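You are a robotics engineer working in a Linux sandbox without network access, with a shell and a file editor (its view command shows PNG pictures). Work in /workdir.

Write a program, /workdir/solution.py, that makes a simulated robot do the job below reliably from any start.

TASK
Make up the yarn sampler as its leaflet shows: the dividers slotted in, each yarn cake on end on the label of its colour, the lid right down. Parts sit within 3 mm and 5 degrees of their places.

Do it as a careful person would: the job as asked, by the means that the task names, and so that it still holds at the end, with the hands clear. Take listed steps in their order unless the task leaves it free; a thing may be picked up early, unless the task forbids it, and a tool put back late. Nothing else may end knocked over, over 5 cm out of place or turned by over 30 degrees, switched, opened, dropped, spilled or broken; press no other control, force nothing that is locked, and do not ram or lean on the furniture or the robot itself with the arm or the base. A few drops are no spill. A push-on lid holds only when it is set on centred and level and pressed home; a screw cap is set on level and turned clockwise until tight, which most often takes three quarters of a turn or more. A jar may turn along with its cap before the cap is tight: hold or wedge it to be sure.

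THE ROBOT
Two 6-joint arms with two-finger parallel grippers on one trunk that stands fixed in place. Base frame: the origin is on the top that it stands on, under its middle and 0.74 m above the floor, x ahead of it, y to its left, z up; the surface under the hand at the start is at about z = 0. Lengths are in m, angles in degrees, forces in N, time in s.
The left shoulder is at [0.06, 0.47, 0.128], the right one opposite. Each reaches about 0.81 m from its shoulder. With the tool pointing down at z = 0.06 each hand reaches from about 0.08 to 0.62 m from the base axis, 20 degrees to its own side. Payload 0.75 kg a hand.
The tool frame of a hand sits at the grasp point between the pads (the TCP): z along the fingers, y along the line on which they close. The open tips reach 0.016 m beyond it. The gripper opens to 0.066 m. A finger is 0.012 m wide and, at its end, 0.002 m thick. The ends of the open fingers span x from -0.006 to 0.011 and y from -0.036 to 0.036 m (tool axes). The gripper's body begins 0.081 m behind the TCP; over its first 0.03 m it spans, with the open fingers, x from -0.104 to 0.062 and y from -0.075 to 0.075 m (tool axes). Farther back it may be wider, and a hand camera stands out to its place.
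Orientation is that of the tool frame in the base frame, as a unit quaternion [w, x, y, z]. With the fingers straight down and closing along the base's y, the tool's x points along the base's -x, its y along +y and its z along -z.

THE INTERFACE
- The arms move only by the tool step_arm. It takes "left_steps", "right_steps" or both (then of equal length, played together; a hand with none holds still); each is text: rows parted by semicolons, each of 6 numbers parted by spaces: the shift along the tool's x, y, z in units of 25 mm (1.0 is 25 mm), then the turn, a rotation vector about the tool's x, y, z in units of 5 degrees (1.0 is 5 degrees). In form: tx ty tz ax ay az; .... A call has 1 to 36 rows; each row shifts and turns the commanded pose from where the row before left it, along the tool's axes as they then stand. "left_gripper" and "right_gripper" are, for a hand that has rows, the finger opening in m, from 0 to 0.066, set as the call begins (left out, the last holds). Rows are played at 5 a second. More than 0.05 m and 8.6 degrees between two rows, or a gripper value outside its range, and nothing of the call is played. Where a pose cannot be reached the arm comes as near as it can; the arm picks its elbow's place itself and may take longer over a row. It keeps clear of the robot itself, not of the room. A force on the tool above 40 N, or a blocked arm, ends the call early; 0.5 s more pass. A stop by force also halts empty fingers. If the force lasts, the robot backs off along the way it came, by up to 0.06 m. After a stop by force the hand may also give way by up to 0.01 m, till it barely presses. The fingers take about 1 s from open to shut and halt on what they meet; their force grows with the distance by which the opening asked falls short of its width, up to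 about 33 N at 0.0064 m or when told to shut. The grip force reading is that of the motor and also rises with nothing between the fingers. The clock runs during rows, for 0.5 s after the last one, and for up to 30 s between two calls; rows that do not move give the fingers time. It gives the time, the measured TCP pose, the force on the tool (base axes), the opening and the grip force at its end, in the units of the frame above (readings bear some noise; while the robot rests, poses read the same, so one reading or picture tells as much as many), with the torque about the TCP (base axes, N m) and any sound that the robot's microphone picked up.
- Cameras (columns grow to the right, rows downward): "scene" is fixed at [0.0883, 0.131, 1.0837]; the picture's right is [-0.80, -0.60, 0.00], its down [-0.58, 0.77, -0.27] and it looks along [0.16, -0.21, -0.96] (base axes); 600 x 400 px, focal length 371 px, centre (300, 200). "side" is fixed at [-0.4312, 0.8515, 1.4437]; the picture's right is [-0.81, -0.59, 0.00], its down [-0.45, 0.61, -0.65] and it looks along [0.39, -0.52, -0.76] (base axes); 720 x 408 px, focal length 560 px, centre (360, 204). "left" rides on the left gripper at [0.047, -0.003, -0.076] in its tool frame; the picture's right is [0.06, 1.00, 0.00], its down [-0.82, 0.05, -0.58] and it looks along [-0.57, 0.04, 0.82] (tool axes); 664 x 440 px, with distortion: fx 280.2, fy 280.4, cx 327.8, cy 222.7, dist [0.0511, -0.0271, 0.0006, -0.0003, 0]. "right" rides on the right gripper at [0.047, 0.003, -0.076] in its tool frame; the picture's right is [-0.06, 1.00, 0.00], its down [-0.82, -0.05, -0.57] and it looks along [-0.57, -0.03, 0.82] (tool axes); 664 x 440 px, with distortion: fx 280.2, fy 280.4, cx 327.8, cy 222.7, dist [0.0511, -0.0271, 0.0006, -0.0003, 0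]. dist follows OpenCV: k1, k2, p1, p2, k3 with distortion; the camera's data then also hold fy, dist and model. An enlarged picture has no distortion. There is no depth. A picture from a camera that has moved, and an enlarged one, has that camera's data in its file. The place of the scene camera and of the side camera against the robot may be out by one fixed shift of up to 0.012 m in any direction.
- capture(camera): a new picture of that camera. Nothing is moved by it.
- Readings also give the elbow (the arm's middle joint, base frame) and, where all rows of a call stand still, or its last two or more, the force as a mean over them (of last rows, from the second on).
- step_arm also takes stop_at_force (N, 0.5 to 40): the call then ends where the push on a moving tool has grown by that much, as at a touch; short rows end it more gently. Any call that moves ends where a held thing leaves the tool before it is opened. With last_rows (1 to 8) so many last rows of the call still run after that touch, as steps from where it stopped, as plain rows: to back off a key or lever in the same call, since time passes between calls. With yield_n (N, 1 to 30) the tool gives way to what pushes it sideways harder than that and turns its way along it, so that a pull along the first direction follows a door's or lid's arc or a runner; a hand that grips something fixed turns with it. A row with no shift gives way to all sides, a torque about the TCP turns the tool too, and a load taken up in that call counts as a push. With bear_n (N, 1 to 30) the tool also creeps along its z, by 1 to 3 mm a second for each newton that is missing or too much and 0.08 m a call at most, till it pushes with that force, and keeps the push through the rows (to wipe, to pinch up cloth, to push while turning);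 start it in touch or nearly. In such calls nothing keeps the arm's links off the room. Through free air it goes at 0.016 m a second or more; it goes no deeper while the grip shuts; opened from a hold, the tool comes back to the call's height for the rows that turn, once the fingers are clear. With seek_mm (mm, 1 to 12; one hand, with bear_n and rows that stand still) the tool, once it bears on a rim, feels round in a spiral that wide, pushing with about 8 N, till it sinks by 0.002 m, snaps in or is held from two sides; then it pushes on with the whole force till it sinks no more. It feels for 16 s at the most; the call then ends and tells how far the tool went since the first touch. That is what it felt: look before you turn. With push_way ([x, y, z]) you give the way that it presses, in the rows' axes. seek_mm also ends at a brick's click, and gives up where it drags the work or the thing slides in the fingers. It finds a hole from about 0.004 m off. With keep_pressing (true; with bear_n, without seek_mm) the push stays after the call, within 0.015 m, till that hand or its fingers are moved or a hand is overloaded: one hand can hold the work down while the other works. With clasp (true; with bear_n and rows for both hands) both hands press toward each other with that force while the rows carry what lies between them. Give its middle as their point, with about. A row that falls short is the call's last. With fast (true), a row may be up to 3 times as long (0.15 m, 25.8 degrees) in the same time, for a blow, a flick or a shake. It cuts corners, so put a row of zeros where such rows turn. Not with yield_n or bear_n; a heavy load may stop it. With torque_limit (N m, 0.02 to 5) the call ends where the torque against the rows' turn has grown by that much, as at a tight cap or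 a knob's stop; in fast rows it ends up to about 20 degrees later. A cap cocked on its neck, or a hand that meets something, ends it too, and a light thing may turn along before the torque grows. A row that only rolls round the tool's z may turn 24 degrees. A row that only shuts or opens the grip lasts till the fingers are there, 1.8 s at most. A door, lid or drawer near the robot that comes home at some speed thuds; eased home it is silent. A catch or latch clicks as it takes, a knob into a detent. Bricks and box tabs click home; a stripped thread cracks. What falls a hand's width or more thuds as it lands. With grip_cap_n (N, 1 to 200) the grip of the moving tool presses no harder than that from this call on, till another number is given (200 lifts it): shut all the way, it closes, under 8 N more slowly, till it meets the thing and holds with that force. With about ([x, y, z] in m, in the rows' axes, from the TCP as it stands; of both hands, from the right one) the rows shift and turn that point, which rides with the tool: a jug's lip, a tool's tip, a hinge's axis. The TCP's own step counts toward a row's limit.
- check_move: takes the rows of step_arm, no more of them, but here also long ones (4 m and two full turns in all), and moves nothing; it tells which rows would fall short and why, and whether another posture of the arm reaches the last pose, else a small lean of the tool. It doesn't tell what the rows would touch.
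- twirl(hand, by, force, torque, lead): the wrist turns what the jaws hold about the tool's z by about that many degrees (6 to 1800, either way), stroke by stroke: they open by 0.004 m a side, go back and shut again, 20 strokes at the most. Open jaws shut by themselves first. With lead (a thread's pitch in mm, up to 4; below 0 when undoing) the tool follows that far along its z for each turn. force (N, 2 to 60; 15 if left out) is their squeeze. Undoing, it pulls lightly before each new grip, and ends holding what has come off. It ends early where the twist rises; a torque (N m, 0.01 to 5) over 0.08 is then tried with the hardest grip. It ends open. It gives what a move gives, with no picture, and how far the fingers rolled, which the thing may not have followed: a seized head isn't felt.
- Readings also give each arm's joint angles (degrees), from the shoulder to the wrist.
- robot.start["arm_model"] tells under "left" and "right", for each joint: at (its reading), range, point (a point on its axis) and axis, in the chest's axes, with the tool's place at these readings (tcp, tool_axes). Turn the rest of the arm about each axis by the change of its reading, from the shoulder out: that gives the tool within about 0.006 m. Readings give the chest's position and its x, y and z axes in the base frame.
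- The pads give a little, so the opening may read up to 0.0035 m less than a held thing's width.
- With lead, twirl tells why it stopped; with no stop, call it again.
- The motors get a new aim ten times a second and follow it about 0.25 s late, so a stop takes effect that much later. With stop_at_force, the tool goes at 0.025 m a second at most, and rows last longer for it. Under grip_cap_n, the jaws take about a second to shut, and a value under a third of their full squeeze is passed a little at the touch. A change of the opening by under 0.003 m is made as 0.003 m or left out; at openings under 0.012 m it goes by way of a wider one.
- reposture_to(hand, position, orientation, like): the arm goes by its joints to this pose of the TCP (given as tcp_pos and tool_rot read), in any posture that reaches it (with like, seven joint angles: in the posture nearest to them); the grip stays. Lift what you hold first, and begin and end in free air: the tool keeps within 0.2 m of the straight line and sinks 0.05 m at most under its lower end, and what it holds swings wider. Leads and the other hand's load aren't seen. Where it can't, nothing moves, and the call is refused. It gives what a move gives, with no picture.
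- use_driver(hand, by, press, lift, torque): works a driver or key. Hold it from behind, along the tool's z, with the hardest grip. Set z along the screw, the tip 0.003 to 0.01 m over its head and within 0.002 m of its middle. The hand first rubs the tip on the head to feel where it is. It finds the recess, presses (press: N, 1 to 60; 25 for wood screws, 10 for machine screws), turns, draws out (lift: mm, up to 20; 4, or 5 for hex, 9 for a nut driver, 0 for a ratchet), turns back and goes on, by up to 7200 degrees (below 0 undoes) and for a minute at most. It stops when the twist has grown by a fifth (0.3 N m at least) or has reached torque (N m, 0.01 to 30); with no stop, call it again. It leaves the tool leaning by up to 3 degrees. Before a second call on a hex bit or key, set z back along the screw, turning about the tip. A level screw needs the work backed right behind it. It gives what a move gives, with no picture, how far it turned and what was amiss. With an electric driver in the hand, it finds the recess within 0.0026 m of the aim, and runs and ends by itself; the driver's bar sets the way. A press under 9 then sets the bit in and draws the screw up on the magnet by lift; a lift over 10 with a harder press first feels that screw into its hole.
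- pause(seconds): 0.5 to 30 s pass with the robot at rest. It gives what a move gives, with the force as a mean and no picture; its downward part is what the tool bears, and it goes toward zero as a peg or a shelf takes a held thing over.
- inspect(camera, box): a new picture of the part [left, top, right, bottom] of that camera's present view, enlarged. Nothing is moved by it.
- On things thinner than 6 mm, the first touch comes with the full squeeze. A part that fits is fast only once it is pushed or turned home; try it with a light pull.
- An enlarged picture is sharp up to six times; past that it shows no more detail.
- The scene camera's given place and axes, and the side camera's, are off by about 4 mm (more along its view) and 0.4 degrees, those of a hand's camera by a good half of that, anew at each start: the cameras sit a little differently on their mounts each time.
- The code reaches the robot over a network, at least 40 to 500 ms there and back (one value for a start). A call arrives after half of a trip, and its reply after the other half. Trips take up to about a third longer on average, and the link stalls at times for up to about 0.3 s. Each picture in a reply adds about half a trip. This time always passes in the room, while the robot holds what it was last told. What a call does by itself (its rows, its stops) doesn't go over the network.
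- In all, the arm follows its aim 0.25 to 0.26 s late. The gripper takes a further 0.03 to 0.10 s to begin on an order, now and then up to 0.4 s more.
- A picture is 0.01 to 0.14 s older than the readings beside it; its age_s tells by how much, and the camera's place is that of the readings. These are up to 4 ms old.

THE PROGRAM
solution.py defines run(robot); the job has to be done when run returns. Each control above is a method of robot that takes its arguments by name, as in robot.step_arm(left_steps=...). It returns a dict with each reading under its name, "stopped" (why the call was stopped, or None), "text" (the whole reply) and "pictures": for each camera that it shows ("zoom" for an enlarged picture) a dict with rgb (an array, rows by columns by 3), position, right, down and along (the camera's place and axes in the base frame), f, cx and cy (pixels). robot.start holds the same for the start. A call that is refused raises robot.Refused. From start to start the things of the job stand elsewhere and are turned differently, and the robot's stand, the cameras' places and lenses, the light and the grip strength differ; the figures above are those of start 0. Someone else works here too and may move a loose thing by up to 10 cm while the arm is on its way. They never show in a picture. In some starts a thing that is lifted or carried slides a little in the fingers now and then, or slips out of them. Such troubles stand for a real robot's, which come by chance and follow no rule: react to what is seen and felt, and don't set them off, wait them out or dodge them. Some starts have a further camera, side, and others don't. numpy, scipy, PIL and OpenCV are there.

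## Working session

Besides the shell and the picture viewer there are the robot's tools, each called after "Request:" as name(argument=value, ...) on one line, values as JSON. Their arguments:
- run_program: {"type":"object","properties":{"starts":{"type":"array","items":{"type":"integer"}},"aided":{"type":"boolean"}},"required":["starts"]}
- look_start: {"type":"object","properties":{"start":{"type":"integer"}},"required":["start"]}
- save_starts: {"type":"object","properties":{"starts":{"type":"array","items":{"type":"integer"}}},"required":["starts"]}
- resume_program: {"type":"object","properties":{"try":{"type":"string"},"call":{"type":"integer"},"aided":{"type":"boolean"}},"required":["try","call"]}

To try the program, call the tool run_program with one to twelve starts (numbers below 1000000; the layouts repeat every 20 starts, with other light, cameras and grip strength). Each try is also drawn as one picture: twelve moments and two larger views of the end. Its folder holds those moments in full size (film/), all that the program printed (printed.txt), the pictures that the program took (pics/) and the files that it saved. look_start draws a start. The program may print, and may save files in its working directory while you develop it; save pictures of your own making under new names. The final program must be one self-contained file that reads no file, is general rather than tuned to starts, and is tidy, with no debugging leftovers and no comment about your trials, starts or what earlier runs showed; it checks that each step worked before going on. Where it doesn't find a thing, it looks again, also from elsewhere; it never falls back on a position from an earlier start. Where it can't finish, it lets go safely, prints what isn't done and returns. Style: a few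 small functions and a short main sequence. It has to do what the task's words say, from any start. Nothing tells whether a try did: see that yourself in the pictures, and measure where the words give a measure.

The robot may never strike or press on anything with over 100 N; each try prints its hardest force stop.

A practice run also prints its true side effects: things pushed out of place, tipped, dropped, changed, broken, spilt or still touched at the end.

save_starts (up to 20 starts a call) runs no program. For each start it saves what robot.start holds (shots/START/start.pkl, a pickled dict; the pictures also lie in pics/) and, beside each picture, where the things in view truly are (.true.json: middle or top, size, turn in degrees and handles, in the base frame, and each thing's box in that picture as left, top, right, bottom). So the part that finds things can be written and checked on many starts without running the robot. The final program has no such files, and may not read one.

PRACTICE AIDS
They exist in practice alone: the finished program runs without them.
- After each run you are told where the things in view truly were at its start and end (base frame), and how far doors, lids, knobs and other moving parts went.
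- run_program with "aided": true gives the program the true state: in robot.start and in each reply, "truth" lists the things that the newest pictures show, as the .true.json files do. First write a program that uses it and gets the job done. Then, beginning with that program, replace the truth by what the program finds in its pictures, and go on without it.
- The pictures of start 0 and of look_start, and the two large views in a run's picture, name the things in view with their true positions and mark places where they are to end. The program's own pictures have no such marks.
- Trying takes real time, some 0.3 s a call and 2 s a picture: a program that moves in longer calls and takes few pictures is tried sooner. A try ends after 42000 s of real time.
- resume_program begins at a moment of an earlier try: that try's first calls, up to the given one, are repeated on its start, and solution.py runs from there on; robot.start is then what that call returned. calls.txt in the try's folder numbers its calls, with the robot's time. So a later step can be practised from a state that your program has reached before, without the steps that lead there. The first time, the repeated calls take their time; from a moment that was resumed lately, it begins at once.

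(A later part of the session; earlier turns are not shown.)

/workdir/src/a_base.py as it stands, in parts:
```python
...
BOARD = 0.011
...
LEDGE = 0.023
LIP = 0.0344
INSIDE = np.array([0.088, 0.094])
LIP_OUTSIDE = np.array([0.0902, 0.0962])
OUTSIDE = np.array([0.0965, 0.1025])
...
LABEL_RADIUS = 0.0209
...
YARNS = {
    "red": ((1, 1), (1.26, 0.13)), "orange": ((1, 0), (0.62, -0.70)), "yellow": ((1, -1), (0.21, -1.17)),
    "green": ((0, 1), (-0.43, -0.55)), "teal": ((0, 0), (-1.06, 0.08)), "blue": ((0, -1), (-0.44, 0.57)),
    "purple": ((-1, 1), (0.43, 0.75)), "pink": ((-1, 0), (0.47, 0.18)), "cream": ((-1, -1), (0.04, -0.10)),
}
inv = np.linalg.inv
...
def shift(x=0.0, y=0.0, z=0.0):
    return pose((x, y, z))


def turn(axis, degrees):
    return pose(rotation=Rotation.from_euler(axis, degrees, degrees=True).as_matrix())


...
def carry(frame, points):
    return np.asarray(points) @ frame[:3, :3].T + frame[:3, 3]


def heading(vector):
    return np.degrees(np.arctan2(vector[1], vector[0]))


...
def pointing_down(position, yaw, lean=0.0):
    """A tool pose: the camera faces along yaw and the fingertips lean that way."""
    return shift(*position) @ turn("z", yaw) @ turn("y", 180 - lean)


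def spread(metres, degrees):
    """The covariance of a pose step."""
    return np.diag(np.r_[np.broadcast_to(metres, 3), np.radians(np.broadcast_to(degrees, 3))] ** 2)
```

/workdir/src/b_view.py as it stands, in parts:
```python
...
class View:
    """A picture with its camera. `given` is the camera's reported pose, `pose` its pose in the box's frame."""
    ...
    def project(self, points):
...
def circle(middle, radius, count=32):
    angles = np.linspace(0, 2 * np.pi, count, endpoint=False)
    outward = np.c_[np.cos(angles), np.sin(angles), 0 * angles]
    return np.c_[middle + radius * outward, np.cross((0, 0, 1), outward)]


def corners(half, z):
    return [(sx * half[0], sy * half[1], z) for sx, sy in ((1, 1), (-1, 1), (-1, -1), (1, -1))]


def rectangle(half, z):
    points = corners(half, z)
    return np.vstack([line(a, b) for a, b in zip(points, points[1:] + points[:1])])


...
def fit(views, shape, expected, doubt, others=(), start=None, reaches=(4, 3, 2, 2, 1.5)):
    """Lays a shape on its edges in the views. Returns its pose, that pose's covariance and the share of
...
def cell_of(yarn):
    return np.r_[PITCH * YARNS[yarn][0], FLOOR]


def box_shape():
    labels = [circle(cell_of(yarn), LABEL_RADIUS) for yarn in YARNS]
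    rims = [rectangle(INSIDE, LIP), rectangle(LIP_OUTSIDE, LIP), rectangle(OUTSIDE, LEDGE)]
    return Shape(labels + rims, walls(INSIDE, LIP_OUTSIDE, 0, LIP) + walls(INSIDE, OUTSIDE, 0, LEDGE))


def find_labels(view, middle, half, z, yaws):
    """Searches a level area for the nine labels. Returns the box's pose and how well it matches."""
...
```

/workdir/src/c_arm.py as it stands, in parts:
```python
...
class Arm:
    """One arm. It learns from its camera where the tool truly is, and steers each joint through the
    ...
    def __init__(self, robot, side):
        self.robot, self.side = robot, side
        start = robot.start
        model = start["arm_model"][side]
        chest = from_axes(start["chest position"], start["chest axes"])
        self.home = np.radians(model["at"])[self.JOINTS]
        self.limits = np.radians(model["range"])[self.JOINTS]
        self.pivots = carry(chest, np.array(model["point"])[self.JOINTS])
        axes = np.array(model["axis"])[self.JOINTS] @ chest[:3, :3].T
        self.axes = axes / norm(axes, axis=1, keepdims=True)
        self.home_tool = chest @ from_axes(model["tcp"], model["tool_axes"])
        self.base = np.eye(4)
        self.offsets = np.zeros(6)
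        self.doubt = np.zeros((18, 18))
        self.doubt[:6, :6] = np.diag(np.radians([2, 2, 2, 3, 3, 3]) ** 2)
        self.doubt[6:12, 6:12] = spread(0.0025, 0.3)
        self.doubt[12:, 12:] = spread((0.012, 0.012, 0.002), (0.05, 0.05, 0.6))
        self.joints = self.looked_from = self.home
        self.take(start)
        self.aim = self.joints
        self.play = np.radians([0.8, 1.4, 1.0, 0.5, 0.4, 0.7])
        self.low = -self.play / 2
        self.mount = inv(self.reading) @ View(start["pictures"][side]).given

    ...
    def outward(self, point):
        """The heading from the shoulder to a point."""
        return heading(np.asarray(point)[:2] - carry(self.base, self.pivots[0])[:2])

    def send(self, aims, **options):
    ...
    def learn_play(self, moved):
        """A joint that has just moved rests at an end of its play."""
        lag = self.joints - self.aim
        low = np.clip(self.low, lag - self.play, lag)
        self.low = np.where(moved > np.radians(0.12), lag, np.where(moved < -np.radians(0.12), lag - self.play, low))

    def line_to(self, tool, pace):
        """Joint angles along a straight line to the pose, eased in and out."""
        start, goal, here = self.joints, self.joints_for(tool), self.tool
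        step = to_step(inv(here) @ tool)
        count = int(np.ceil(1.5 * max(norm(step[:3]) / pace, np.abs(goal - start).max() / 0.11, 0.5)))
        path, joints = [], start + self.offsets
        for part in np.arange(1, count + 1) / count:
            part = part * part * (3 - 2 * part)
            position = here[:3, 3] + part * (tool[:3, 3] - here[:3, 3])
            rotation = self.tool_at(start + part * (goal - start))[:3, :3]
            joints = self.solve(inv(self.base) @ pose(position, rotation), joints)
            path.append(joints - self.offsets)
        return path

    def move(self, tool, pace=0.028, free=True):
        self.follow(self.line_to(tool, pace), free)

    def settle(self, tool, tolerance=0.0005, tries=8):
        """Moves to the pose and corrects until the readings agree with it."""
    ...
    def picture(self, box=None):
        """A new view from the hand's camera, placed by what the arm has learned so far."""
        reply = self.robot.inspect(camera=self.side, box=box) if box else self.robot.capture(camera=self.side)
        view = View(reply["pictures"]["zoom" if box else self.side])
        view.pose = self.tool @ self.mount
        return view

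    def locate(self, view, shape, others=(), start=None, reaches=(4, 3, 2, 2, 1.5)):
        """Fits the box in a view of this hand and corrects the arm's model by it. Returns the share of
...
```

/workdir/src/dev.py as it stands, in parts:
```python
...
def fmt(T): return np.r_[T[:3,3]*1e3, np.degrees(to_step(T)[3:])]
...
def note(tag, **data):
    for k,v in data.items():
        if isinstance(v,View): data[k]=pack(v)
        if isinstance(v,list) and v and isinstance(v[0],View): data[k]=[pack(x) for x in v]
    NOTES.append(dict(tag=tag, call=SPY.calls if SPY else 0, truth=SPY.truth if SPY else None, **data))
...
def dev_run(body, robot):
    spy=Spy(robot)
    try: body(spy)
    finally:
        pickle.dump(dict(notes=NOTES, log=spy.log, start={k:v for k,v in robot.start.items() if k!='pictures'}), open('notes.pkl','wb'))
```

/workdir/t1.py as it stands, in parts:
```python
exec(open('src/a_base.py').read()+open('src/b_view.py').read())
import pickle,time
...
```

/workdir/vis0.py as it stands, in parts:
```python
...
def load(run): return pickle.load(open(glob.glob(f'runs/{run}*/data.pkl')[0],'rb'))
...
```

Request:
run_program(starts=[19])

```text
start 19: the program ran to its end; ended at 71 s after 51 calls; force stops 0; side effects: none; picture: runs/008_start19/film.png
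truly, at the start (base frame, m): pale divider middle [0.198, 0.068, 0.027], turned -90.0 degrees; dark divider middle [0.475, 0.068, 0.027], turned -90.0 degrees; pale divider middle [0.198, -0.156, 0.027], turned -90.0 degrees; dark divider middle [0.475, -0.156, 0.027], turned -90.0 degrees; sample cake middle [0.333, -0.383, 0.033], turned -90.0 degrees; sample cake middle [0.415, -0.219, 0.033], turned -50.0 degrees; sample cake middle [0.251, -0.301, 0.033], turned -10.0 degrees; sample cake middle [0.415, -0.383, 0.033], turned 30.0 degrees; sample cake middle [0.251, -0.219, 0.033], turned 70.0 degrees; sample cake middle [0.333, -0.219, 0.033], turned 110.0 degrees; sample cake middle [0.415, -0.301, 0.033], turned 150.0 degrees; sample cake middle [0.251, -0.383, 0.033], turned -170.0 degrees; sample cake middle [0.333, -0.301, 0.033], turned -130.0 degrees; sampler lid middle [0.335, 0.221, 0.041], turned -90.0 degrees; yellow baby jumper middle [0.622, 0.741, 0.029], its own corners (two of the hem, then the upper outer ends) [[0.58, 0.812, 0.006], [0.688, 0.631, 0.009], [0.673, 0.771, 0.008], [0.665, 0.769, 0.005]], the middle of its top edge [0.659, 0.798, 0.019], 21% lying open; finishing basket middle [0.625, 0.725, 0.04], turned -90.0 degrees
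truly, at the end (base frame, m): pale divider middle [0.198, 0.068, 0.027], turned -90.0 degrees; dark divider middle [0.475, 0.068, 0.027], turned -90.0 degrees; pale divider middle [0.198, -0.156, 0.027], turned -90.0 degrees; dark divider middle [0.475, -0.156, 0.027], turned -90.0 degrees; sample cake middle [0.333, -0.383, 0.033], turned -90.0 degrees; sample cake middle [0.415, -0.219, 0.033], turned -50.0 degrees; sample cake middle [0.251, -0.301, 0.033], turned -10.0 degrees; sample cake middle [0.415, -0.383, 0.033], turned 30.0 degrees; sample cake middle [0.251, -0.219, 0.033], turned 70.0 degrees; sample cake middle [0.333, -0.219, 0.033], turned 110.0 degrees; sample cake middle [0.415, -0.301, 0.033], turned 150.0 degrees; sample cake middle [0.251, -0.383, 0.033], turned -170.0 degrees; sample cake middle [0.333, -0.301, 0.033], turned -130.0 degrees; sampler lid middle [0.335, 0.221, 0.041], turned -90.0 degrees; sampler box middle [0.335, -0.044, 0.028], turned -90.0 degrees; sampler board middle [0.34, -0.044, 0.011], turned -90.0 degrees
.] [ 0.31  1.88  0.38 -0.66  0.06  0.31] [ -1.11  -0.31 -19.66]
up     [0.] [-0.18  0.26 -0.51 -0.94  0.07  0.02] [ 5.01 -0.78  0.63]
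up     [0.3] [-0.28  0.27 -0.71 -0.95  0.39  0.1 ] [ 5.75 -1.41  1.45]
up     [0.6] [-0.16  0.01 -0.32 -1.05  0.09  0.3 ] [ 4.7  -1.58  1.72]
up     [0.9] [-0.36  0.03 -0.21 -0.95  0.19  0.01] [ 5.48 -2.97  0.83]
up     [1.2] [-0.36  0.3  -0.39 -1.05  0.49 -0.09] [ 5.67 -3.3  -0.72]
up     [1.5] [-0.32  0.07 -0.02 -1.33 -0.04  0.11] [ 6.17 -3.36 -0.61]
back   [-2.] [ 0.21  1.76  0.07 -0.88  0.76  0.29] [ -0.31  -2.21 -17.16]
up     [0.] [-0.56 -0.01  0.01 -0.85 -0.18 -0.7 ] [ 6.81 -3.58  0.23]
tiny   [0.] [-0.55  0.19  0.01 -0.75 -0.03 -0.61] [ 6.14 -3.88 -1.83]
tiny   [0.] [-0.54  0.21  0.   -0.75  0.07 -0.59] [ 5.97 -3.98 -2.  ]
tiny   [0.01] [-0.53  0.22 -0.01 -0.75  0.15 -0.52] [ 5.8  -4.08 -2.07]
tiny   [0.01] [-0.52  0.25 -0.03 -0.75  0.16 -0.52] [ 5.73 -4.08 -2.14]
tiny   [0.01] [-0.44  0.25 -0.01 -0.76  0.17 -0.32] [ 5.05 -3.88 -2.31]
tiny   [0.01] [-0.42  0.26 -0.02 -0.78  0.16 -0.31] [ 5.08 -3.78 -2.38]
tiny   [0.01] [-0.41  0.26 -0.02 -0.78  0.16 -0.31] [ 5.01 -3.68 -2.35]
tiny   [0.02] [-0.4   0.27 -0.02 -0.78  0.15 -0.31] [ 4.94 -3.58 -2.42]
tiny   [0.02] [-0.4   0.27 -0.02 -0.78  0.15 -0.31] [ 4.87 -3.58 -2.49]
tiny   [0.02] [-0.39  0.28 -0.02 -0.76  0.16 -0.31] [ 4.8  -3.48 -2.56]
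small  [0.05] [-0.3   0.24 -0.06 -0.79  0.13 -0.13] [ 4.33 -2.87 -1.89]
small  [0.08] [-0.3   0.31 -0.11 -0.82  0.07  0.03] [ 4.67 -2.47 -2.23]
small  [0.11] [-0.29  0.44 -0.12 -0.99  0.36  0.08] [ 4.5  -3.66 -3.47]
small  [0.14] [-0.31  0.45 -0.22 -1.02  0.35  0.05] [ 4.93 -3.46 -3.  ]
small  [0.17] [-0.17  0.42 -0.26 -1.14  0.31  0.22] [ 4.47 -2.65 -2.44]
small  [0.2] [-0.18  0.39 -0.3  -1.17  0.28  0.2 ] [ 4.8  -2.54 -1.98]
small  [0.23] [-0.22  0.38 -0.34 -1.11  0.34  0.16] [ 4.93 -2.54 -1.62]
small  [0.26] [-0.23  0.36 -0.37 -1.13  0.3   0.13] [ 5.27 -2.43 -1.26]
small  [0.29] [-0.24  0.38 -0.4  -1.15  0.09  0.11] [ 5.7  -1.82 -1.1 ]
small  [0.32] [-0.26  0.62 -0.43 -1.08  0.8   0.07] [ 4.44 -3.81 -3.44]
still  [0.32] [-0.25  0.66 -0.52 -1.07  0.88  0.07] [ 4.44 -3.61 -3.44]
still  [0.32] [-0.24  0.66 -0.54 -1.07  0.87  0.07] [ 4.44 -3.41 -3.34]
still  [0.32] [-0.22  0.7  -0.57 -1.08  0.81  0.08] [ 4.64 -3.01 -3.54]
still  [0.32] [-0.21  0.73 -0.61 -1.07  0.83  0.08] [ 4.54 -2.91 -3.54]
still  [0.32] [-0.2   0.75 -0.66 -1.07  0.84  0.08] [ 4.54 -2.71 -3.44]
still  [0.32] [-0.2   0.76 -0.66 -1.07  0.83  0.09] [ 4.54 -2.61 -3.44]
```

```bash
cd /workdir && head -24 runs/008_start19/printed.txt
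```

```text
r      [-2.] [ 0.49  1.84 -0.13 -0.96  0.57  0.4 ] [ -1.41   0.39 -16.46]
up     [0.] [-0.15  0.15 -0.1  -1.05 -0.23  0.01] [ 4.61 -1.48 -0.57]
up     [0.3] [-0.11  0.37 -0.39 -1.11  0.3   0.09] [ 4.25 -1.81 -1.15]
up     [0.6] [-0.26  0.13 -0.54 -0.86  0.18  0.09] [ 5.3  -1.08  1.92]
up     [0.9] [-0.09  0.06 -0.37 -1.06  0.21  0.21] [ 4.08 -1.47  1.43]
up     [1.2] [-0.27  0.17 -0.31 -1.07  0.28  0.11] [ 5.27 -2.6   0.08]
up     [1.5] [-0.33  0.55 -0.6  -1.14  0.51  0.19] [ 6.07 -2.66 -1.71]
back   [-2.] [ 0.52  1.45  0.64 -0.95  0.32  0.82] [ -3.21  -1.61 -17.46]
up     [0.] [-0.03  0.18 -0.64 -1.23  0.35  0.3 ] [ 4.51 -0.78  1.93]
up     [0.3] [-0.21  0.19 -0.69 -1.18  0.49  0.18] [ 5.65 -1.81  1.95]
up     [0.6] [-0.27  0.11 -0.17 -0.86 -0.    0.11] [ 4.8  -2.08 -0.08]
up     [0.9] [-0.1   0.37 -0.44 -0.99  0.06  0.38] [ 4.58 -0.57 -0.77]
up     [1.2] [-0.29  0.39 -0.59 -1.02  0.31  0.18] [ 5.77 -1.6  -0.32]
up     [1.5] [-0.24  0.58 -0.59 -1.02  0.3   0.11] [ 5.37 -1.46 -2.01]
back   [-2.] [ 0.31  1.88  0.38 -0.66  0.06  0.31] [ -1.11  -0.31 -19.66]
up     [0.] [-0.18  0.26 -0.51 -0.94  0.07  0.02] [ 5.01 -0.78  0.63]
up     [0.3] [-0.28  0.27 -0.71 -0.95  0.39  0.1 ] [ 5.75 -1.41  1.45]
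up     [0.6] [-0.16  0.01 -0.32 -1.05  0.09  0.3 ] [ 4.7  -1.58  1.72]
up     [0.9] [-0.36  0.03 -0.21 -0.95  0.19  0.01] [ 5.48 -2.97  0.83]
up     [1.2] [-0.36  0.3  -0.39 -1.05  0.49 -0.09] [ 5.67 -3.3  -0.72]
up     [1.5] [-0.32  0.07 -0.02 -1.33 -0.04  0.11] [ 6.17 -3.36 -0.61]
back   [-2.] [ 0.21  1.76  0.07 -0.88  0.76  0.29] [ -0.31  -2.21 -17.16]
up     [0.] [-0.56 -0.01  0.01 -0.85 -0.18 -0.7 ] [ 6.81 -3.58  0.23]
tiny   [0.] [-0.55  0.19  0.01 -0.75 -0.03 -0.61] [ 6.14 -3.88 -1.83]
```

```bash
cd /workdir && python - <<'E'
s=open('src/c_arm.py').read()
s=s.replace("""        self.play = np.radians([0.8, 1.4, 1.0, 0.5, 0.4, 0.7])
""","""        self.play = np.radians([0.4, 1.0, 0.3, 0.1, 0.1, 0.2])
""")
s=s.replace('''    def line_to(self, tool, pace):''','''    def gauge_play(self):
        """Rocks all joints to and fro in free air to see how far the readings trail each way."""
        middle, lags = self.aim, []
        for side in (1, -1, 1, -1, 1, -1):
            self.send([middle + np.radians(side * part) for part in (0.3, 1.2, 1.7, 2, 2, 2)])
            lags.append(side * (self.aim - self.joints))
        self.play = np.clip(1.7 * np.mean(lags, 0), 0, 0.04)
        self.learn_play(-np.ones(6))

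    def line_to(self, tool, pace):''')
open('src/c_arm.py','w').write(s)
s=open('src/b_view.py').read()
s=s.replace('''def box_shape():
    labels = [circle(cell_of(yarn), LABEL_RADIUS) for yarn in YARNS]
    rims = [rectangle(INSIDE, LIP), rectangle(LIP_OUTSIDE, LIP), rectangle(OUTSIDE, LEDGE)]
''','''def box_shape(rims=True):
    labels = [circle(cell_of(yarn), LABEL_RADIUS) for yarn in YARNS]
    rims = [rectangle(INSIDE, LIP), rectangle(LIP_OUTSIDE, LIP), rectangle(OUTSIDE, LEDGE)] if rims else []
''')
open('src/b_view.py','w').write(s)
E
cat > src/x4.py <<'E'
def zoom_box(view,points):
    px=view.project(points); lo,hi=px.min(0),px.max(0); mid=(lo+hi)/2
    half=view.size/2*np.clip(np.max((hi-lo)/view.size),1/6,1)
    mid=np.clip(mid,half,view.size-half)
    return [float(v) for v in np.round(np.r_[mid-half,mid+half])]
def body(robot):
    arms={s:Arm(robot,s) for s in ('left','right')}
    for a,s in ((arms['left'],1),(arms['right'],-1)):
        a.move(pointing_down((0.2,s*0.5,0.25),0,0))
    v=View(robot.capture(camera='scene')['pictures']['scene'])
    B,sc=find_labels(v,(0.35,0),(0.3,0.5),BOARD,np.arange(0,360,3))
    v.pose=inv(B)@v.given
    def zoom(mid,half):
        z=View(robot.inspect(camera='scene',box=zoom_box(v,np.array(corners(half,0.03))+(*mid,0)))['pictures']['zoom']); z.pose=v.pose; return z
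    z=zoom((0,0),(0.12,0.12))
    F,cov,sh=fit([z],box_shape(False),np.eye(4),spread((0.01,0.01,0.012),(.4,.4,3)),reaches=(10,8,6,4,3,2,2,1.5,1.5))
    F,cov,sh=fit([z],box_shape(),np.eye(4),spread((0.01,0.01,0.012),(.4,.4,3)),start=F,reaches=(2,1.5,1.5))
    v.pose=z.pose=inv(F)@v.pose; B=B@F
    print('box',fmt(B),sc,sh)
    B=shift(*B[:2,3],BOARD)@turn('z',heading(B[:3,0]))
    note('scene',view=v,zoom=z,tiles=[zoom((0,y),(0.2,0.16)) for y in (-0.28,0,0.28)])
    for a in arms.values():
        a.base=inv(B); a.park=a.tool
    W=inv(shift(0.335,-0.044,0.011))
    truth=[t for t in robot.truth]
    for a in (arms['left'],arms['right']):
        out=a.outward((0,0)); back=carry(turn('z',out),(-1,0,0))
        for k,(d,z,yaw,lean) in enumerate([(0.08,0.17,0,0),(0.05,0.11,80,0),(0.05,0.11,-80,0),(0.05,0.10,0,20),(0.05,0.08,0,-10)]):
            T=pointing_down(back*d+(0,0,z),out+yaw,lean)
            a.move(T)
            if k==0: a.gauge_play(); print('play',np.degrees(a.play),np.degrees(a.low)); a.move(T)
            a.send([a.aim]); v=a.picture(); p0=v.pose
            start=None
            if k==0:
                start,sc=find_labels(v,(0,0),(0.16,0.16),0,np.arange(-10,10.1,1)); print(fmt(start),sc)
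                start=fit([v],box_shape(False),start,spread(0.02,5),reaches=(10,8,8,6,6,4,4,3,2))[0]
            else:
                start=fit([v],box_shape(False),np.eye(4),spread(0.005,1),reaches=(10,8,8,6,6,4,4,3,2))[0]
            sh=a.locate(v,box_shape(),start=start,reaches=(2,2,1.5,1.5))
            print(a.side,k,'share %.2f'%sh,'innov',fmt(inv(p0)@v.pose),'miss',fmt(inv(T)@a.tool))
            note('cal',view=v,side=a.side)
        print('   off',np.degrees(a.offsets),'mount',a.mount[:3,3]*1e3,np.sqrt(np.diag(a.doubt))[6:9]*1e3,'base',fmt(inv(a.base)))
        rng=np.random.default_rng(0); T0=pointing_down(back*0.03+(0,0,0.08),out,5)
        for k in range(8):
            T=shift(*rng.normal(0,0.002 if k%2 else 0.008,3))@T0; T0=T; n=robot.calls
            a.move(T,0.01); m0=fmt(inv(T)@a.tool)
            a.settle(T,0.0008,12); m1=fmt(inv(T)@a.tool); n=robot.calls-n
            print('settle',n,'first',m0,'then',m1)
        for t in truth:
            c=carry(W,t.get('centre'))
            if 'divider' in t['name'] and (c[1]>0)==(a.side=='left'):
                T=pointing_down(c+(0,0,0.08),90*(-1 if a.side=='left' else 1),10); a.move(T); note('div',view=a.picture(),thing=t,tool=a.tool)
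            if 'lid' in t['name'] and a.side=='left':
                for z in (0.16,0.06):
                    T=pointing_down(c+(0,0,z),a.outward(c),10); a.move(T); note('lid',view=a.picture(),thing=t,tool=a.tool)
        if a.side=='right':
            for t in [t for t in truth if 'cake' in t['name']][::4]:
                c=carry(W,t.get('centre'))
                T=pointing_down(c+(0,0,0.07),45,10); a.move(T); note('cake',view=a.picture(),thing=t,tool=a.tool)
        a.move(a.park)
def run(robot): dev_run(body,robot)
E
cat src/a_base.py src/b_view.py src/c_arm.py src/dev.py src/x4.py > solution.py; python - <<'E'
import json,glob
for s in range(20):
    th=json.load(open(f'/workdir/shots/{s}/pics/000_scene.true.json'))['things']
    print(s,len(th),[ (t['centre'][:2],t['yaw']) for t in th if 'lid' in t['name']], json.load(open(f'/workdir/shots/{s}/pics/000_scene.json')).get('position'))
E
```

```text
0 16 [([0.332, 0.303], -173.0)] [0.0883, 0.131, 1.0837]
1 16 [([0.335, 0.25], -172.0)] [0.01, 0.0662, 1.0639]
2 16 [([0.306, 0.305], -156.0)] [-0.0955, 0.1577, 1.0764]
3 16 [([0.281, 0.294], -15.0)] [-0.0643, 0.002, 1.0718]
4 16 [([0.335, 0.221], -90.0)] [-0.0434, -0.0915, 1.0964]
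5 16 [([0.341, 0.272], 76.0)] [0.0719, -0.2104, 1.0719]
6 16 [([0.386, 0.274], 92.0)] [-0.0403, -0.1961, 1.0504]
7 16 [([0.351, 0.294], 96.0)] [-0.0339, 0.2483, 1.0641]
8 16 [([0.335, 0.221], -90.0)] [0.0673, -0.1252, 1.0584]
9 16 [([0.337, 0.253], -83.0)] [-0.0302, 0.0946, 1.058]
10 16 [([0.355, 0.209], 89.0)] [-0.0408, 0.0933, 1.1061]
11 16 [([0.36, 0.318], 42.0)] [-0.0457, -0.1458, 1.0888]
12 16 [([0.333, 0.32], 92.0)] [-0.103, 0.122, 1.442]
13 16 [([0.335, 0.221], -90.0)] [0.0705, -0.0432, 1.1324]
14 16 [([0.394, 0.297], -176.0)] [0.0575, -0.0151, 1.1301]
15 16 [([0.335, 0.221], -90.0)] [0.3362, -0.0161, 1.1428]
16 16 [([0.345, 0.249], -85.0)] [0.0241, -0.0149, 1.1244]
17 16 [([0.335, 0.221], -90.0)] [-0.12, -0.1057, 1.071]
18 16 [([0.335, 0.221], -90.0)] [-0.0127, 0.1025, 1.1143]
19 16 [([0.335, 0.221], -90.0)] [-0.0519, -0.0071, 1.0962]
```

Request:
run_program(starts=[0,1,2,3], aided=true)

```text
start 0: the program ran to its end; ended at 272 s after 164 calls; force stops 0; side effects: none; picture: runs/009_start0/film.png
truly, at the start (base frame, m): pale divider middle [0.198, 0.068, 0.027], turned -90.0 degrees; dark divider middle [0.475, 0.068, 0.027], turned -90.0 degrees; pale divider middle [0.198, -0.156, 0.027], turned -90.0 degrees; dark divider middle [0.475, -0.156, 0.027], turned -90.0 degrees; sample cake middle [0.333, -0.383, 0.033], turned -90.0 degrees; sample cake middle [0.415, -0.219, 0.033], turned -50.0 degrees; sample cake middle [0.251, -0.301, 0.033], turned -10.0 degrees; sample cake middle [0.415, -0.383, 0.033], turned 30.0 degrees; sample cake middle [0.258, -0.202, 0.033], turned 85.0 degrees; sample cake middle [0.333, -0.219, 0.033], turned 110.0 degrees; sample cake middle [0.415, -0.301, 0.033], turned 150.0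 degrees; sample cake middle [0.251, -0.383, 0.033], turned -170.0 degrees; sample cake middle [0.333, -0.301, 0.033], turned -130.0 degrees; sampler lid middle [0.332, 0.303, 0.041], turned -173.0 degrees; sampler box middle [0.335, -0.044, 0.028], turned -90.0 degrees; sampler board middle [0.34, -0.044, 0.011], turned -90.0 degrees
truly, at the end (base frame, m): pale divider middle [0.198, 0.068, 0.027], turned -90.0 degrees; dark divider middle [0.475, 0.068, 0.027], turned -90.0 degrees; pale divider middle [0.198, -0.156, 0.027], turned -90.0 degrees; dark divider middle [0.475, -0.156, 0.027], turned -90.0 degrees; sample cake middle [0.333, -0.383, 0.033], turned -90.0 degrees; sample cake middle [0.415, -0.219, 0.033], turned -50.0 degrees; sample cake middle [0.251, -0.301, 0.033], turned -10.0 degrees; sample cake middle [0.415, -0.383, 0.033], turned 30.0 degrees; sample cake middle [0.258, -0.202, 0.033], turned 85.0 degrees; sample cake middle [0.333, -0.219, 0.033], turned 110.0 degrees; sample cake middle [0.415, -0.301, 0.033], turned 150.0 degrees; sample cake middle [0.251, -0.383, 0.033], turned -170.0 degrees; sample cake middle [0.333, -0.301, 0.033], turned -130.0 degrees; sampler lid middle [0.332, 0.303, 0.041], turned -173.0 degrees
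62 -0.27  3.54 -0.05  1.09 -0.18]
   off [ 0.67  0.07 -0.33 -0.84 -1.49 -1.37] mount [ 46.83  -0.63 -76.62] [0.35 1.02 1.43] base [337.8  -45.32  10.98   0.    -0.01  -0.15]
settle 6 first [-3.59 -1.23 -2.24  0.05 -0.8   0.21] then [ 0.63 -0.22 -0.19  0.09  0.2  -0.  ]
settle 14 first [ 1.6   0.38  1.35 -0.03  0.1   0.03] then [-1.27 -1.54 -1.72  0.18 -0.43  0.12]
settle 9 first [-2.21  0.39 -0.77 -0.17 -0.4   0.11] then [-0.06 -0.06  0.32  0.07  0.    0.06]
settle 8 first [-1.31  1.71 -1.25 -0.22 -0.34  0.02] then [ 0.39 -0.09  0.13  0.08  0.02  0.04]
settle 2 first [-2.45  1.79 -1.39 -0.34 -0.29 -0.45] then [-0.08 -0.13  0.28 -0.24 -0.15 -0.01]
settle 11 first [ 2.53  0.31  0.85  0.15  0.54 -0.12] then [-0.21 -0.3  -0.67  0.06 -0.14  0.  ]
settle 11 first [-1.8   0.53 -1.77  0.12 -0.23 -0.08] then [ 0.32 -0.13  0.25 -0.1   0.03 -0.07]
settle 6 first [ 2.15 -1.43  2.84  0.19  0.29  0.29] then [ 0.71  0.33  0.03 -0.01  0.08 -0.05]
play [0.63 1.06 0.44 0.07 0.23 0.32] [-0.14  0.42 -0.19 -0.8   0.12  0.15]
[-4. 28.  0.  0.  0. -2.] 0.8036084
right 0 share 0.95 innov [-16.14  -7.91  -8.66   1.5   -0.4   -1.87] miss [ 14.02 -15.75  -3.33   1.28   1.3   -1.43]
right 1 share 0.89 innov [ 0.42  2.24  1.91 -0.17  0.18  0.02] miss [ 0.13  3.44  1.56 -0.73  0.13  0.41]
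right 2 share 0.93 innov [ 0.72 -0.12 -0.18  0.14 -0.15  0.01] miss [-0.43  1.79  0.46 -0.38 -0.15 -0.05]
right 3 share 0.95 innov [ 0.07  0.16 -0.1   0.01  0.22  0.05] miss [ 0.13  1.52 -1.32 -0.27 -0.16 -0.01]
right 4 share 0.97 innov [-0.16  0.22  0.23  0.07 -0.04  0.06] miss [ 0.35 -0.31  0.75 -0.39  0.11 -0.04]
   off [ 0.45 -0.29  0.26 -1.19  1.89 -0.43] mount [ 45.83   1.27 -76.43] [0.34 0.69 0.95] base [327.95 -44.78  11.06  -0.01  -0.01  -0.39]
settle 3 first [-1.27 -0.38  1.12  0.14  0.5   0.09] then [ 0.67 -0.12  0.35  0.16 -0.15  0.02]
settle 2 first [ 2.32  1.02  0.62 -0.18  0.42 -0.12] then [-0.03  0.4   0.6  -0.03 -0.27 -0.17]
settle 4 first [ 1.45 -0.02 -1.82 -0.1   0.29 -0.05] then [-0.58 -0.26 -0.09  0.07 -0.06  0.04]
settle 4 first [-0.46  0.38  2.58  0.14  0.36  0.14] then [ 0.1  -0.34 -0.65 -0.03 -0.12 -0.14]
settle 4 first [-0.38 -1.11  0.81 -0.19 -0.16 -0.05] then [ 0.44  0.28 -0.41  0.07  0.04  0.02]
settle 3 first [-0.95  0.02  0.56 -0.04 -0.03  0.09] then [ 0.05  0.53 -0.34 -0.03  0.01 -0.29]
settle 2 first [ 0.64 -0.7  -2.3   0.04 -0.38 -0.  ] then [0.31 0.18 0.27 0.05 0.01 0.11]
settle 2 first [-0.47  1.18  0.5   0.06 -0.07 -0.11] then [ 0.63 -0.31  0.17 -0.1   0.32  0.12]

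start 1: the program ran to its end; ended at 287 s after 208 calls; force stops 0; side effects: none; picture: runs/009_start1/film.png
truly, at the start (base frame, m): pale divider middle [0.198, 0.068, 0.027], turned -90.0 degrees; dark divider middle [0.475, 0.068, 0.027], turned -90.0 degrees; pale divider middle [0.198, -0.156, 0.027], turned -90.0 degrees; dark divider middle [0.475, -0.156, 0.027], turned -90.0 degrees; sample cake middle [0.333, -0.383, 0.033], turned -90.0 degrees; sample cake middle [0.415, -0.219, 0.033], turned -50.0 degrees; sample cake middle [0.251, -0.301, 0.033], turned -10.0 degrees; sample cake middle [0.415, -0.383, 0.033], turned 30.0 degrees; sample cake middle [0.251, -0.219, 0.033], turned 70.0 degrees; sample cake middle [0.333, -0.219, 0.033], turned 110.0 degrees; sample cake middle [0.415, -0.301, 0.033], turned 150.0 degrees; sample cake middle [0.251, -0.383, 0.033], turned -170.0 degrees; sample cake middle [0.333, -0.301, 0.033], turned -130.0 degrees; sampler lid middle [0.335, 0.25, 0.041], turned -172.0 degrees; sampler box middle [0.335, -0.044, 0.028], turned -90.0 degrees; sampler board middle [0.34, -0.044, 0.011], turned -90.0 degrees
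truly, at the end (base frame, m): pale divider middle [0.198, 0.068, 0.027], turned -90.0 degrees; dark divider middle [0.475, 0.068, 0.027], turned -90.0 degrees; pale divider middle [0.198, -0.156, 0.027], turned -90.0 degrees; dark divider middle [0.475, -0.156, 0.027], turned -90.0 degrees; sample cake middle [0.333, -0.383, 0.033], turned -90.0 degrees; sample cake middle [0.415, -0.219, 0.033], turned -50.0 degrees; sample cake middle [0.251, -0.301, 0.033], turned -10.0 degrees; sample cake middle [0.415, -0.383, 0.033], turned 30.0 degrees; sample cake middle [0.251, -0.219, 0.033], turned 70.0 degrees; sample cake middle [0.333, -0.219, 0.033], turned 110.0 degrees; sample cake middle [0.415, -0.301, 0.033], turned 150.0 degrees; sample cake middle [0.251, -0.383, 0.033], turned -170.0 degrees; sample cake middle [0.333, -0.301, 0.033], turned -130.0 degrees; sampler lid middle [0.335, 0.25, 0.041], turned -172.0 degrees
 0.12  0.55 -0.25 -0.06 -0.46]
   off [-0.07  0.32 -0.58  2.36 -1.08 -1.3 ] mount [ 46.49  -2.82 -75.43] [2.45 1.49 2.16] base [336.   -46.82  11.16   0.    -0.    -0.38]
settle 8 first [-1.35 -0.57  5.44 -0.12  0.34  0.26] then [-0.03 -0.33  0.69  0.05 -0.17 -0.06]
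settle 7 first [ 2.08 -0.04 -0.08 -0.11  0.24  0.13] then [ 0.19  0.14  0.42 -0.05  0.13 -0.09]
settle 7 first [-1.26 -0.38 -0.72 -0.08 -0.45 -0.04] then [-0.02 -0.01 -0.51 -0.04 -0.1   0.2 ]
settle 13 first [-0.39  0.29 -1.91  0.19  0.13 -0.33] then [ 0.75 -0.18 -0.19  0.01  0.19  0.2 ]
settle 2 first [-1.47 -0.45  2.56  0.04  0.22  0.07] then [ 0.19  0.36 -0.18 -0.17 -0.16 -0.08]
settle 14 first [ 2.06 -1.02 -0.33  0.16  0.25 -0.16] then [-0.17  0.12  0.5  -0.06 -0.22 -0.04]
settle 14 first [ 0.13 -0.11  2.9   0.07  0.28  0.37] then [-1.76  0.12 -0.91 -0.2  -0.55 -0.12]
settle 5 first [ 1.06 -1.84 -1.43 -0.01  0.29  0.02] then [-0.5  -0.31 -0.07  0.24 -0.15 -0.15]
play [0.63 1.17 0.53 0.14 0.2  0.71] [-0.25 -0.19  0.09 -0.51  0.04 -0.19]
[ 26. -18.   0.   0.   0.   3.] 0.75714165
right 0 share 0.95 innov [19.4  -2.34 -2.02 -0.97  1.59  4.69] miss [-1.71 22.81 -8.5  -3.75 -1.6   2.72]
right 1 share 0.91 innov [ 0.5   0.61  1.53 -0.18  0.11  0.06] miss [-0.21  1.48  7.04 -0.73 -0.49  0.26]
right 2 share 0.89 innov [-0.49  1.3   0.71  0.19 -0.11 -0.04] miss [-0.59 -1.52 -2.93 -0.21 -0.31 -0.15]
right 3 share 0.88 innov [-0.07 -0.17 -0.   -0.03 -0.15 -0.1 ] miss [ 0.6  -0.64  0.05  0.15 -0.04  0.32]
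right 4 share 0.97 innov [ 0.35  0.35 -0.22  0.07  0.09  0.01] miss [ 0.6   0.34 -0.03 -0.07  0.2  -0.21]
   off [-0.77  0.09 -0.4   4.15 -0.63  1.4 ] mount [ 45.45   2.15 -75.68] [0.36 0.74 0.99] base [335.63 -37.71  11.38   0.     0.     0.25]
settle 4 first [-0.53  0.29  1.45 -0.15  0.54 -0.11] then [-0.28  0.28  0.01  0.06  0.07 -0.26]
settle 7 first [-1.19  0.35  0.02 -0.11  0.13 -0.03] then [ 0.37  0.51 -0.15 -0.03  0.07 -0.11]
settle 14 first [ 3.08  1.01  0.75  0.    0.4  -0.25] then [-0.35 -0.86 -0.78  0.14 -0.16 -0.21]
settle 14 first [-1.48  0.77 -1.49  0.19 -0.05 -0.14] then [ 1.43 -0.2  -0.01 -0.09  0.16 -0.28]
settle 2 first [-0.66 -0.83  1.17  0.24 -0.01  0.17] then [-0.6  -0.17 -0.02  0.05 -0.15  0.24]
settle 8 first [-0.36  0.25 -0.86  0.02  0.22 -0.07] then [-0.16 -0.38 -0.59 -0.04  0.1   0.08]
settle 9 first [ 2.41 -1.76  0.88  0.12  0.07  0.13] then [-0.11  0.03 -0.02  0.28 -0.09  0.06]
settle 7 first [ 0.66 -0.04  0.58 -0.03  0.02 -0.  ] then [ 0.56  0.34  0.34 -0.03 -0.1   0.06]

start 2: the program ran to its end; ended at 290 s after 209 calls; force stops 0; side effects: none; picture: runs/009_start2/film.png
truly, at the start (base frame, m): pale divider middle [0.198, 0.068, 0.027], turned -90.0 degrees; dark divider middle [0.475, 0.068, 0.027], turned -90.0 degrees; pale divider middle [0.198, -0.156, 0.027], turned -90.0 degrees; dark divider middle [0.475, -0.156, 0.027], turned -90.0 degrees; sample cake middle [0.333, -0.383, 0.033], turned -90.0 degrees; sample cake middle [0.415, -0.219, 0.033], turned -50.0 degrees; sample cake middle [0.251, -0.301, 0.033], turned -10.0 degrees; sample cake middle [0.415, -0.383, 0.033], turned 30.0 degrees; sample cake middle [0.251, -0.219, 0.033], turned 70.0 degrees; sample cake middle [0.333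, -0.219, 0.033], turned 110.0 degrees; sample cake middle [0.425, -0.302, 0.033], turned -76.0 degrees; sample cake middle [0.251, -0.383, 0.033], turned -170.0 degrees; sample cake middle [0.333, -0.301, 0.033], turned -130.0 degrees; sampler lid middle [0.306, 0.305, 0.041], turned -156.0 degrees; sampler box middle [0.335, -0.044, 0.028], turned -90.0 degrees; sampler board middle [0.34, -0.044, 0.011], turned -90.0 degrees
truly, at the end (base frame, m): pale divider middle [0.198, 0.068, 0.027], turned -90.0 degrees; dark divider middle [0.475, 0.068, 0.027], turned -90.0 degrees; pale divider middle [0.198, -0.156, 0.027], turned -90.0 degrees; dark divider middle [0.475, -0.156, 0.027], turned -90.0 degrees; sample cake middle [0.333, -0.383, 0.033], turned -90.0 degrees; sample cake middle [0.415, -0.219, 0.033], turned -50.0 degrees; sample cake middle [0.251, -0.301, 0.033], turned -10.0 degrees; sample cake middle [0.415, -0.383, 0.033], turned 30.0 degrees; sample cake middle [0.251, -0.219, 0.033], turned 70.0 degrees; sample cake middle [0.333, -0.219, 0.033], turned 110.0 degrees; sample cake middle [0.425, -0.302, 0.033], turned -76.0 degrees; sample cake middle [0.251, -0.383, 0.033], turned -170.0 degrees; sample cake middle [0.333, -0.301, 0.033], turned -130.0 degrees; sampler lid middle [0.306, 0.305, 0.041], turned -156.0 degrees
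iss [-0.56 -1.45 -3.38  0.05 -0.13  0.55]
   off [ 1.18  0.72 -0.29 -6.19  0.29 -0.19] mount [ 49.9   -2.52 -76.42] [0.35 0.99 1.41] base [339.04 -35.21  11.35   0.     0.     0.11]
settle 14 first [ 1.01  0.12  4.45  0.07  0.67 -0.18] then [ 0.29  1.07 -1.62 -0.13  0.38  0.02]
settle 14 first [ 0.4  -0.58  1.88  0.07  0.05 -0.36] then [ 0.76  0.04  2.76 -0.04  0.4  -0.08]
settle 14 first [ 0.81  0.89  4.37  0.06  0.21 -0.24] then [-1.13  0.31  1.01 -0.04 -0.24  0.06]
settle 3 first [ 1.88  0.27  2.84 -0.17  0.36 -0.13] then [ 0.22 -0.02 -0.65  0.05  0.04 -0.03]
settle 2 first [-1.73  0.3   0.83 -0.15 -0.22  0.34] then [ 0.62 -0.03  0.03  0.02  0.18 -0.12]
settle 9 first [ 0.17  1.32 -1.12  0.04 -0.01 -0.27] then [-0.08  0.01  0.65 -0.13 -0.05  0.18]
settle 6 first [-0.25  0.45  2.78  0.19 -0.01 -0.27] then [ 0.02 -0.15  0.49  0.01 -0.12  0.03]
settle 2 first [ 0.54 -0.49 -1.16 -0.04 -0.07 -0.1 ] then [-0.31 -0.37 -0.08 -0.05 -0.02 -0.11]
play [0.45 1.13 0.64 0.22 0.28 0.56] [-0.02  0.18 -0.3  -0.73  0.26  0.03]
[-8. 12.  0.  0.  0.  3.] 0.6605073
right 0 share 0.96 innov [-0.62  2.38  0.56  1.37 -2.99  2.27] miss [-0.29 -6.08 -1.25  1.15  1.15  3.66]
right 1 share 0.97 innov [-2.61 -1.35 -0.76  0.19  0.46  0.17] miss [-1.07 -0.98  0.61 -0.22 -0.12  0.09]
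right 2 share 0.94 innov [2.04 0.47 0.08 0.1  0.03 0.04] miss [-0.86 -0.89 -0.4   0.31  0.01 -0.  ]
right 3 share 0.87 innov [-0.16 -0.2   0.01 -0.    0.17  0.11] miss [-0.66 -0.89 -0.88  0.03 -0.34  0.09]
right 4 share 0.97 innov [-0.04  0.74 -0.37  0.01 -0.03  0.04] miss [-0.61  1.91 -0.19 -0.48  0.14 -0.38]
   off [ 0.61  0.36 -1.   -1.22  2.25  4.38] mount [ 48.74   3.58 -74.65] [0.35 0.71 0.98] base [330.26 -43.57  12.1   -0.01  -0.    -0.1 ]
settle 14 first [-1.47 -0.29  0.69  0.14  0.17  0.08] then [ 0.21  1.12  0.04  0.06  0.24 -0.14]
settle 5 first [-2.05  2.03 -0.14 -0.06 -0.36 -0.27] then [ 0.66 -0.08  0.03  0.05  0.11  0.12]
settle 13 first [ 0.17  2.73  0.41  0.08  0.27 -0.05] then [ 0.17  0.39 -0.46 -0.1   0.04 -0.09]
settle 2 first [-1.72 -0.96  0.45 -0.11  0.08 -0.09] then [ 0.17  0.48 -0.4  -0.11  0.05 -0.08]
settle 11 first [ 0.08 -0.42  0.64  0.37 -0.14  0.45] then [ 0.28  0.51  0.21  0.01  0.1  -0.19]
settle 9 first [-1.44  0.35 -0.66 -0.02 -0.26 -0.15] then [-0.38  0.19 -0.29 -0.1  -0.16  0.13]
settle 5 first [ 2.33 -1.82  0.72  0.11  0.11  0.42] then [-0.44  0.01  0.05 -0.1   0.08  0.07]
settle 13 first [ 0.11  0.25  1.78  0.19 -0.06  0.06] then [-0.23  0.16 -0.69  0.02 -0.07  0.35]

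start 3: the program ran to its end; ended at 216 s after 152 calls; force stops 0; side effects: none; picture: runs/009_start3/film.png
truly, at the start (base frame, m): pale divider middle [0.198, 0.068, 0.027], turned -90.0 degrees; dark divider middle [0.475, 0.068, 0.027], turned -90.0 degrees; pale divider middle [0.198, -0.156, 0.027], turned -90.0 degrees; dark divider middle [0.475, -0.156, 0.027], turned -90.0 degrees; sample cake middle [0.333, -0.383, 0.033], turned -90.0 degrees; sample cake middle [0.415, -0.219, 0.033], turned -50.0 degrees; sample cake middle [0.251, -0.301, 0.033], turned -10.0 degrees; sample cake middle [0.415, -0.383, 0.033], turned 30.0 degrees; sample cake middle [0.251, -0.219, 0.033], turned 70.0 degrees; sample cake middle [0.333, -0.219, 0.033], turned 110.0 degrees; sample cake middle [0.415, -0.301, 0.033], turned 150.0 degrees; sample cake middle [0.251, -0.383, 0.033], turned -170.0 degrees; sample cake middle [0.333, -0.301, 0.033], turned -130.0 degrees; sampler lid middle [0.281, 0.294, 0.041], turned -15.0 degrees; sampler box middle [0.335, -0.044, 0.028], turned -90.0 degrees; sampler board middle [0.34, -0.044, 0.011], turned -90.0 degrees
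truly, at the end (base frame, m): pale divider middle [0.198, 0.068, 0.027], turned -90.0 degrees; dark divider middle [0.475, 0.068, 0.027], turned -90.0 degrees; pale divider middle [0.198, -0.156, 0.027], turned -90.0 degrees; dark divider middle [0.475, -0.156, 0.027], turned -90.0 degrees; sample cake middle [0.333, -0.383, 0.033], turned -90.0 degrees; sample cake middle [0.415, -0.219, 0.033], turned -50.0 degrees; sample cake middle [0.251, -0.301, 0.033], turned -10.0 degrees; sample cake middle [0.415, -0.383, 0.033], turned 30.0 degrees; sample cake middle [0.251, -0.219, 0.033], turned 70.0 degrees; sample cake middle [0.333, -0.219, 0.033], turned 110.0 degrees; sample cake middle [0.415, -0.301, 0.033], turned 150.0 degrees; sample cake middle [0.251, -0.383, 0.033], turned -170.0 degrees; sample cake middle [0.333, -0.301, 0.033], turned -130.0 degrees; sampler lid middle [0.281, 0.294, 0.041], turned -15.0 degrees
ss [ 0.76  0.42  4.69 -0.12  0.66 -0.06]
   off [ 0.11 -0.45  0.69 -0.05 -1.81  1.43] mount [ 50.38  -2.66 -78.24] [0.35 0.96 1.37] base [339.14 -42.96  10.65  -0.     0.01  -0.06]
settle 2 first [-1.96 -0.99 -0.74  0.36 -0.01  0.22] then [-0.46  0.48 -0.27 -0.01 -0.16 -0.08]
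settle 5 first [ 1.62  0.98  0.4  -0.32  0.13 -0.09] then [ 0.4   0.4   0.36 -0.14  0.04  0.05]
settle 6 first [-1.    0.47  0.16  0.15 -0.11 -0.08] then [-0.    0.1   0.34 -0.06 -0.05  0.08]
settle 3 first [ 1.82 -0.64 -0.59 -0.08  0.53 -0.04] then [-0.04  0.26 -0.29 -0.12 -0.03  0.1 ]
settle 4 first [-1.52  1.54 -0.51 -0.06 -0.36  0.09] then [-0.24  0.17  0.58 -0.16  0.25 -0.11]
settle 4 first [-1.1  -0.87 -0.17  0.15 -0.1   0.32] then [-0.27 -0.68  0.03  0.07  0.13  0.04]
settle 3 first [-2.14  0.53 -1.36 -0.09 -0.54  0.07] then [ 0.44 -0.34  0.36  0.11  0.11  0.02]
settle 6 first [ 2.61 -1.09  2.04 -0.11  0.64  0.07] then [-0.57 -0.22 -0.41  0.   -0.2   0.09]
play [0.56 1.2  0.4  0.26 0.42 0.75] [-0.15  0.14 -0.09 -0.46 -0.01 -0.19]
[ 6. -8.  0.  0.  0.  6.] 0.78684616
right 0 share 0.98 innov [14.69 -0.38  1.25 -0.78 -1.92  5.14] miss [-1.42 11.72 -2.18 -1.28 -0.95  5.19]
right 1 share 0.94 innov [-1.02 -0.53 -0.17  0.14  0.1  -0.06] miss [ 2.25 -1.09  2.92 -0.12  0.21  0.25]
right 2 share 0.92 innov [ 0.56  0.84  0.45  0.1  -0.05  0.03] miss [ 1.17  0.42 -2.88 -0.16  0.23 -0.07]
right 3 share 0.90 innov [ 0.11  0.23  0.22 -0.01  0.11 -0.01] miss [-0.75 -0.32 -0.43  0.   -0.14 -0.08]
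right 4 share 0.96 innov [ 0.04  0.41 -0.68  0.1  -0.    0.08] miss [ 0.76 -0.11  1.29 -0.01  0.79  0.02]
   off [-0.11  0.1  -0.54  1.27 -0.37  4.79] mount [ 47.32   3.55 -74.3 ] [0.35 0.72 0.98] base [336.24 -41.23  11.91  -0.01   0.     0.21]
settle 7 first [-1.8   0.57 -0.49 -0.13 -0.47 -0.06] then [ 0.42  0.18  0.23 -0.15  0.09  0.1 ]
settle 11 first [ 1.15 -0.49 -0.54  0.11  0.23 -0.23] then [ 0.43  0.36 -0.14 -0.16  0.01  0.09]
settle 4 first [ 1.11  0.34  0.46 -0.11  0.26 -0.49] then [-0.2  -0.37  0.37  0.01  0.02  0.02]
settle 4 first [-2.06 -0.86  0.1   0.08 -0.14  0.14] then [ 0.58 -0.29  0.34  0.16 -0.    0.02]
settle 3 first [-2.55 -0.62 -0.83  0.02 -0.47  0.09] then [-0.16  0.52 -0.03 -0.28 -0.12  0.04]
settle 6 first [-0.97 -1.36  0.1   0.03 -0.17  0.17] then [ 0.55  0.38  0.4  -0.18  0.21  0.16]
settle 2 first [ 1.2  -1.74 -0.41 -0.07 -0.01  0.3 ] then [ 0.4   0.47  0.15 -0.01  0.32 -0.08]
settle 9 first [-2.82  0.79  0.24 -0.17 -0.67 -0.31] then [-0.43 -0.13 -0.47 -0.06 -0.19  0.21]
```

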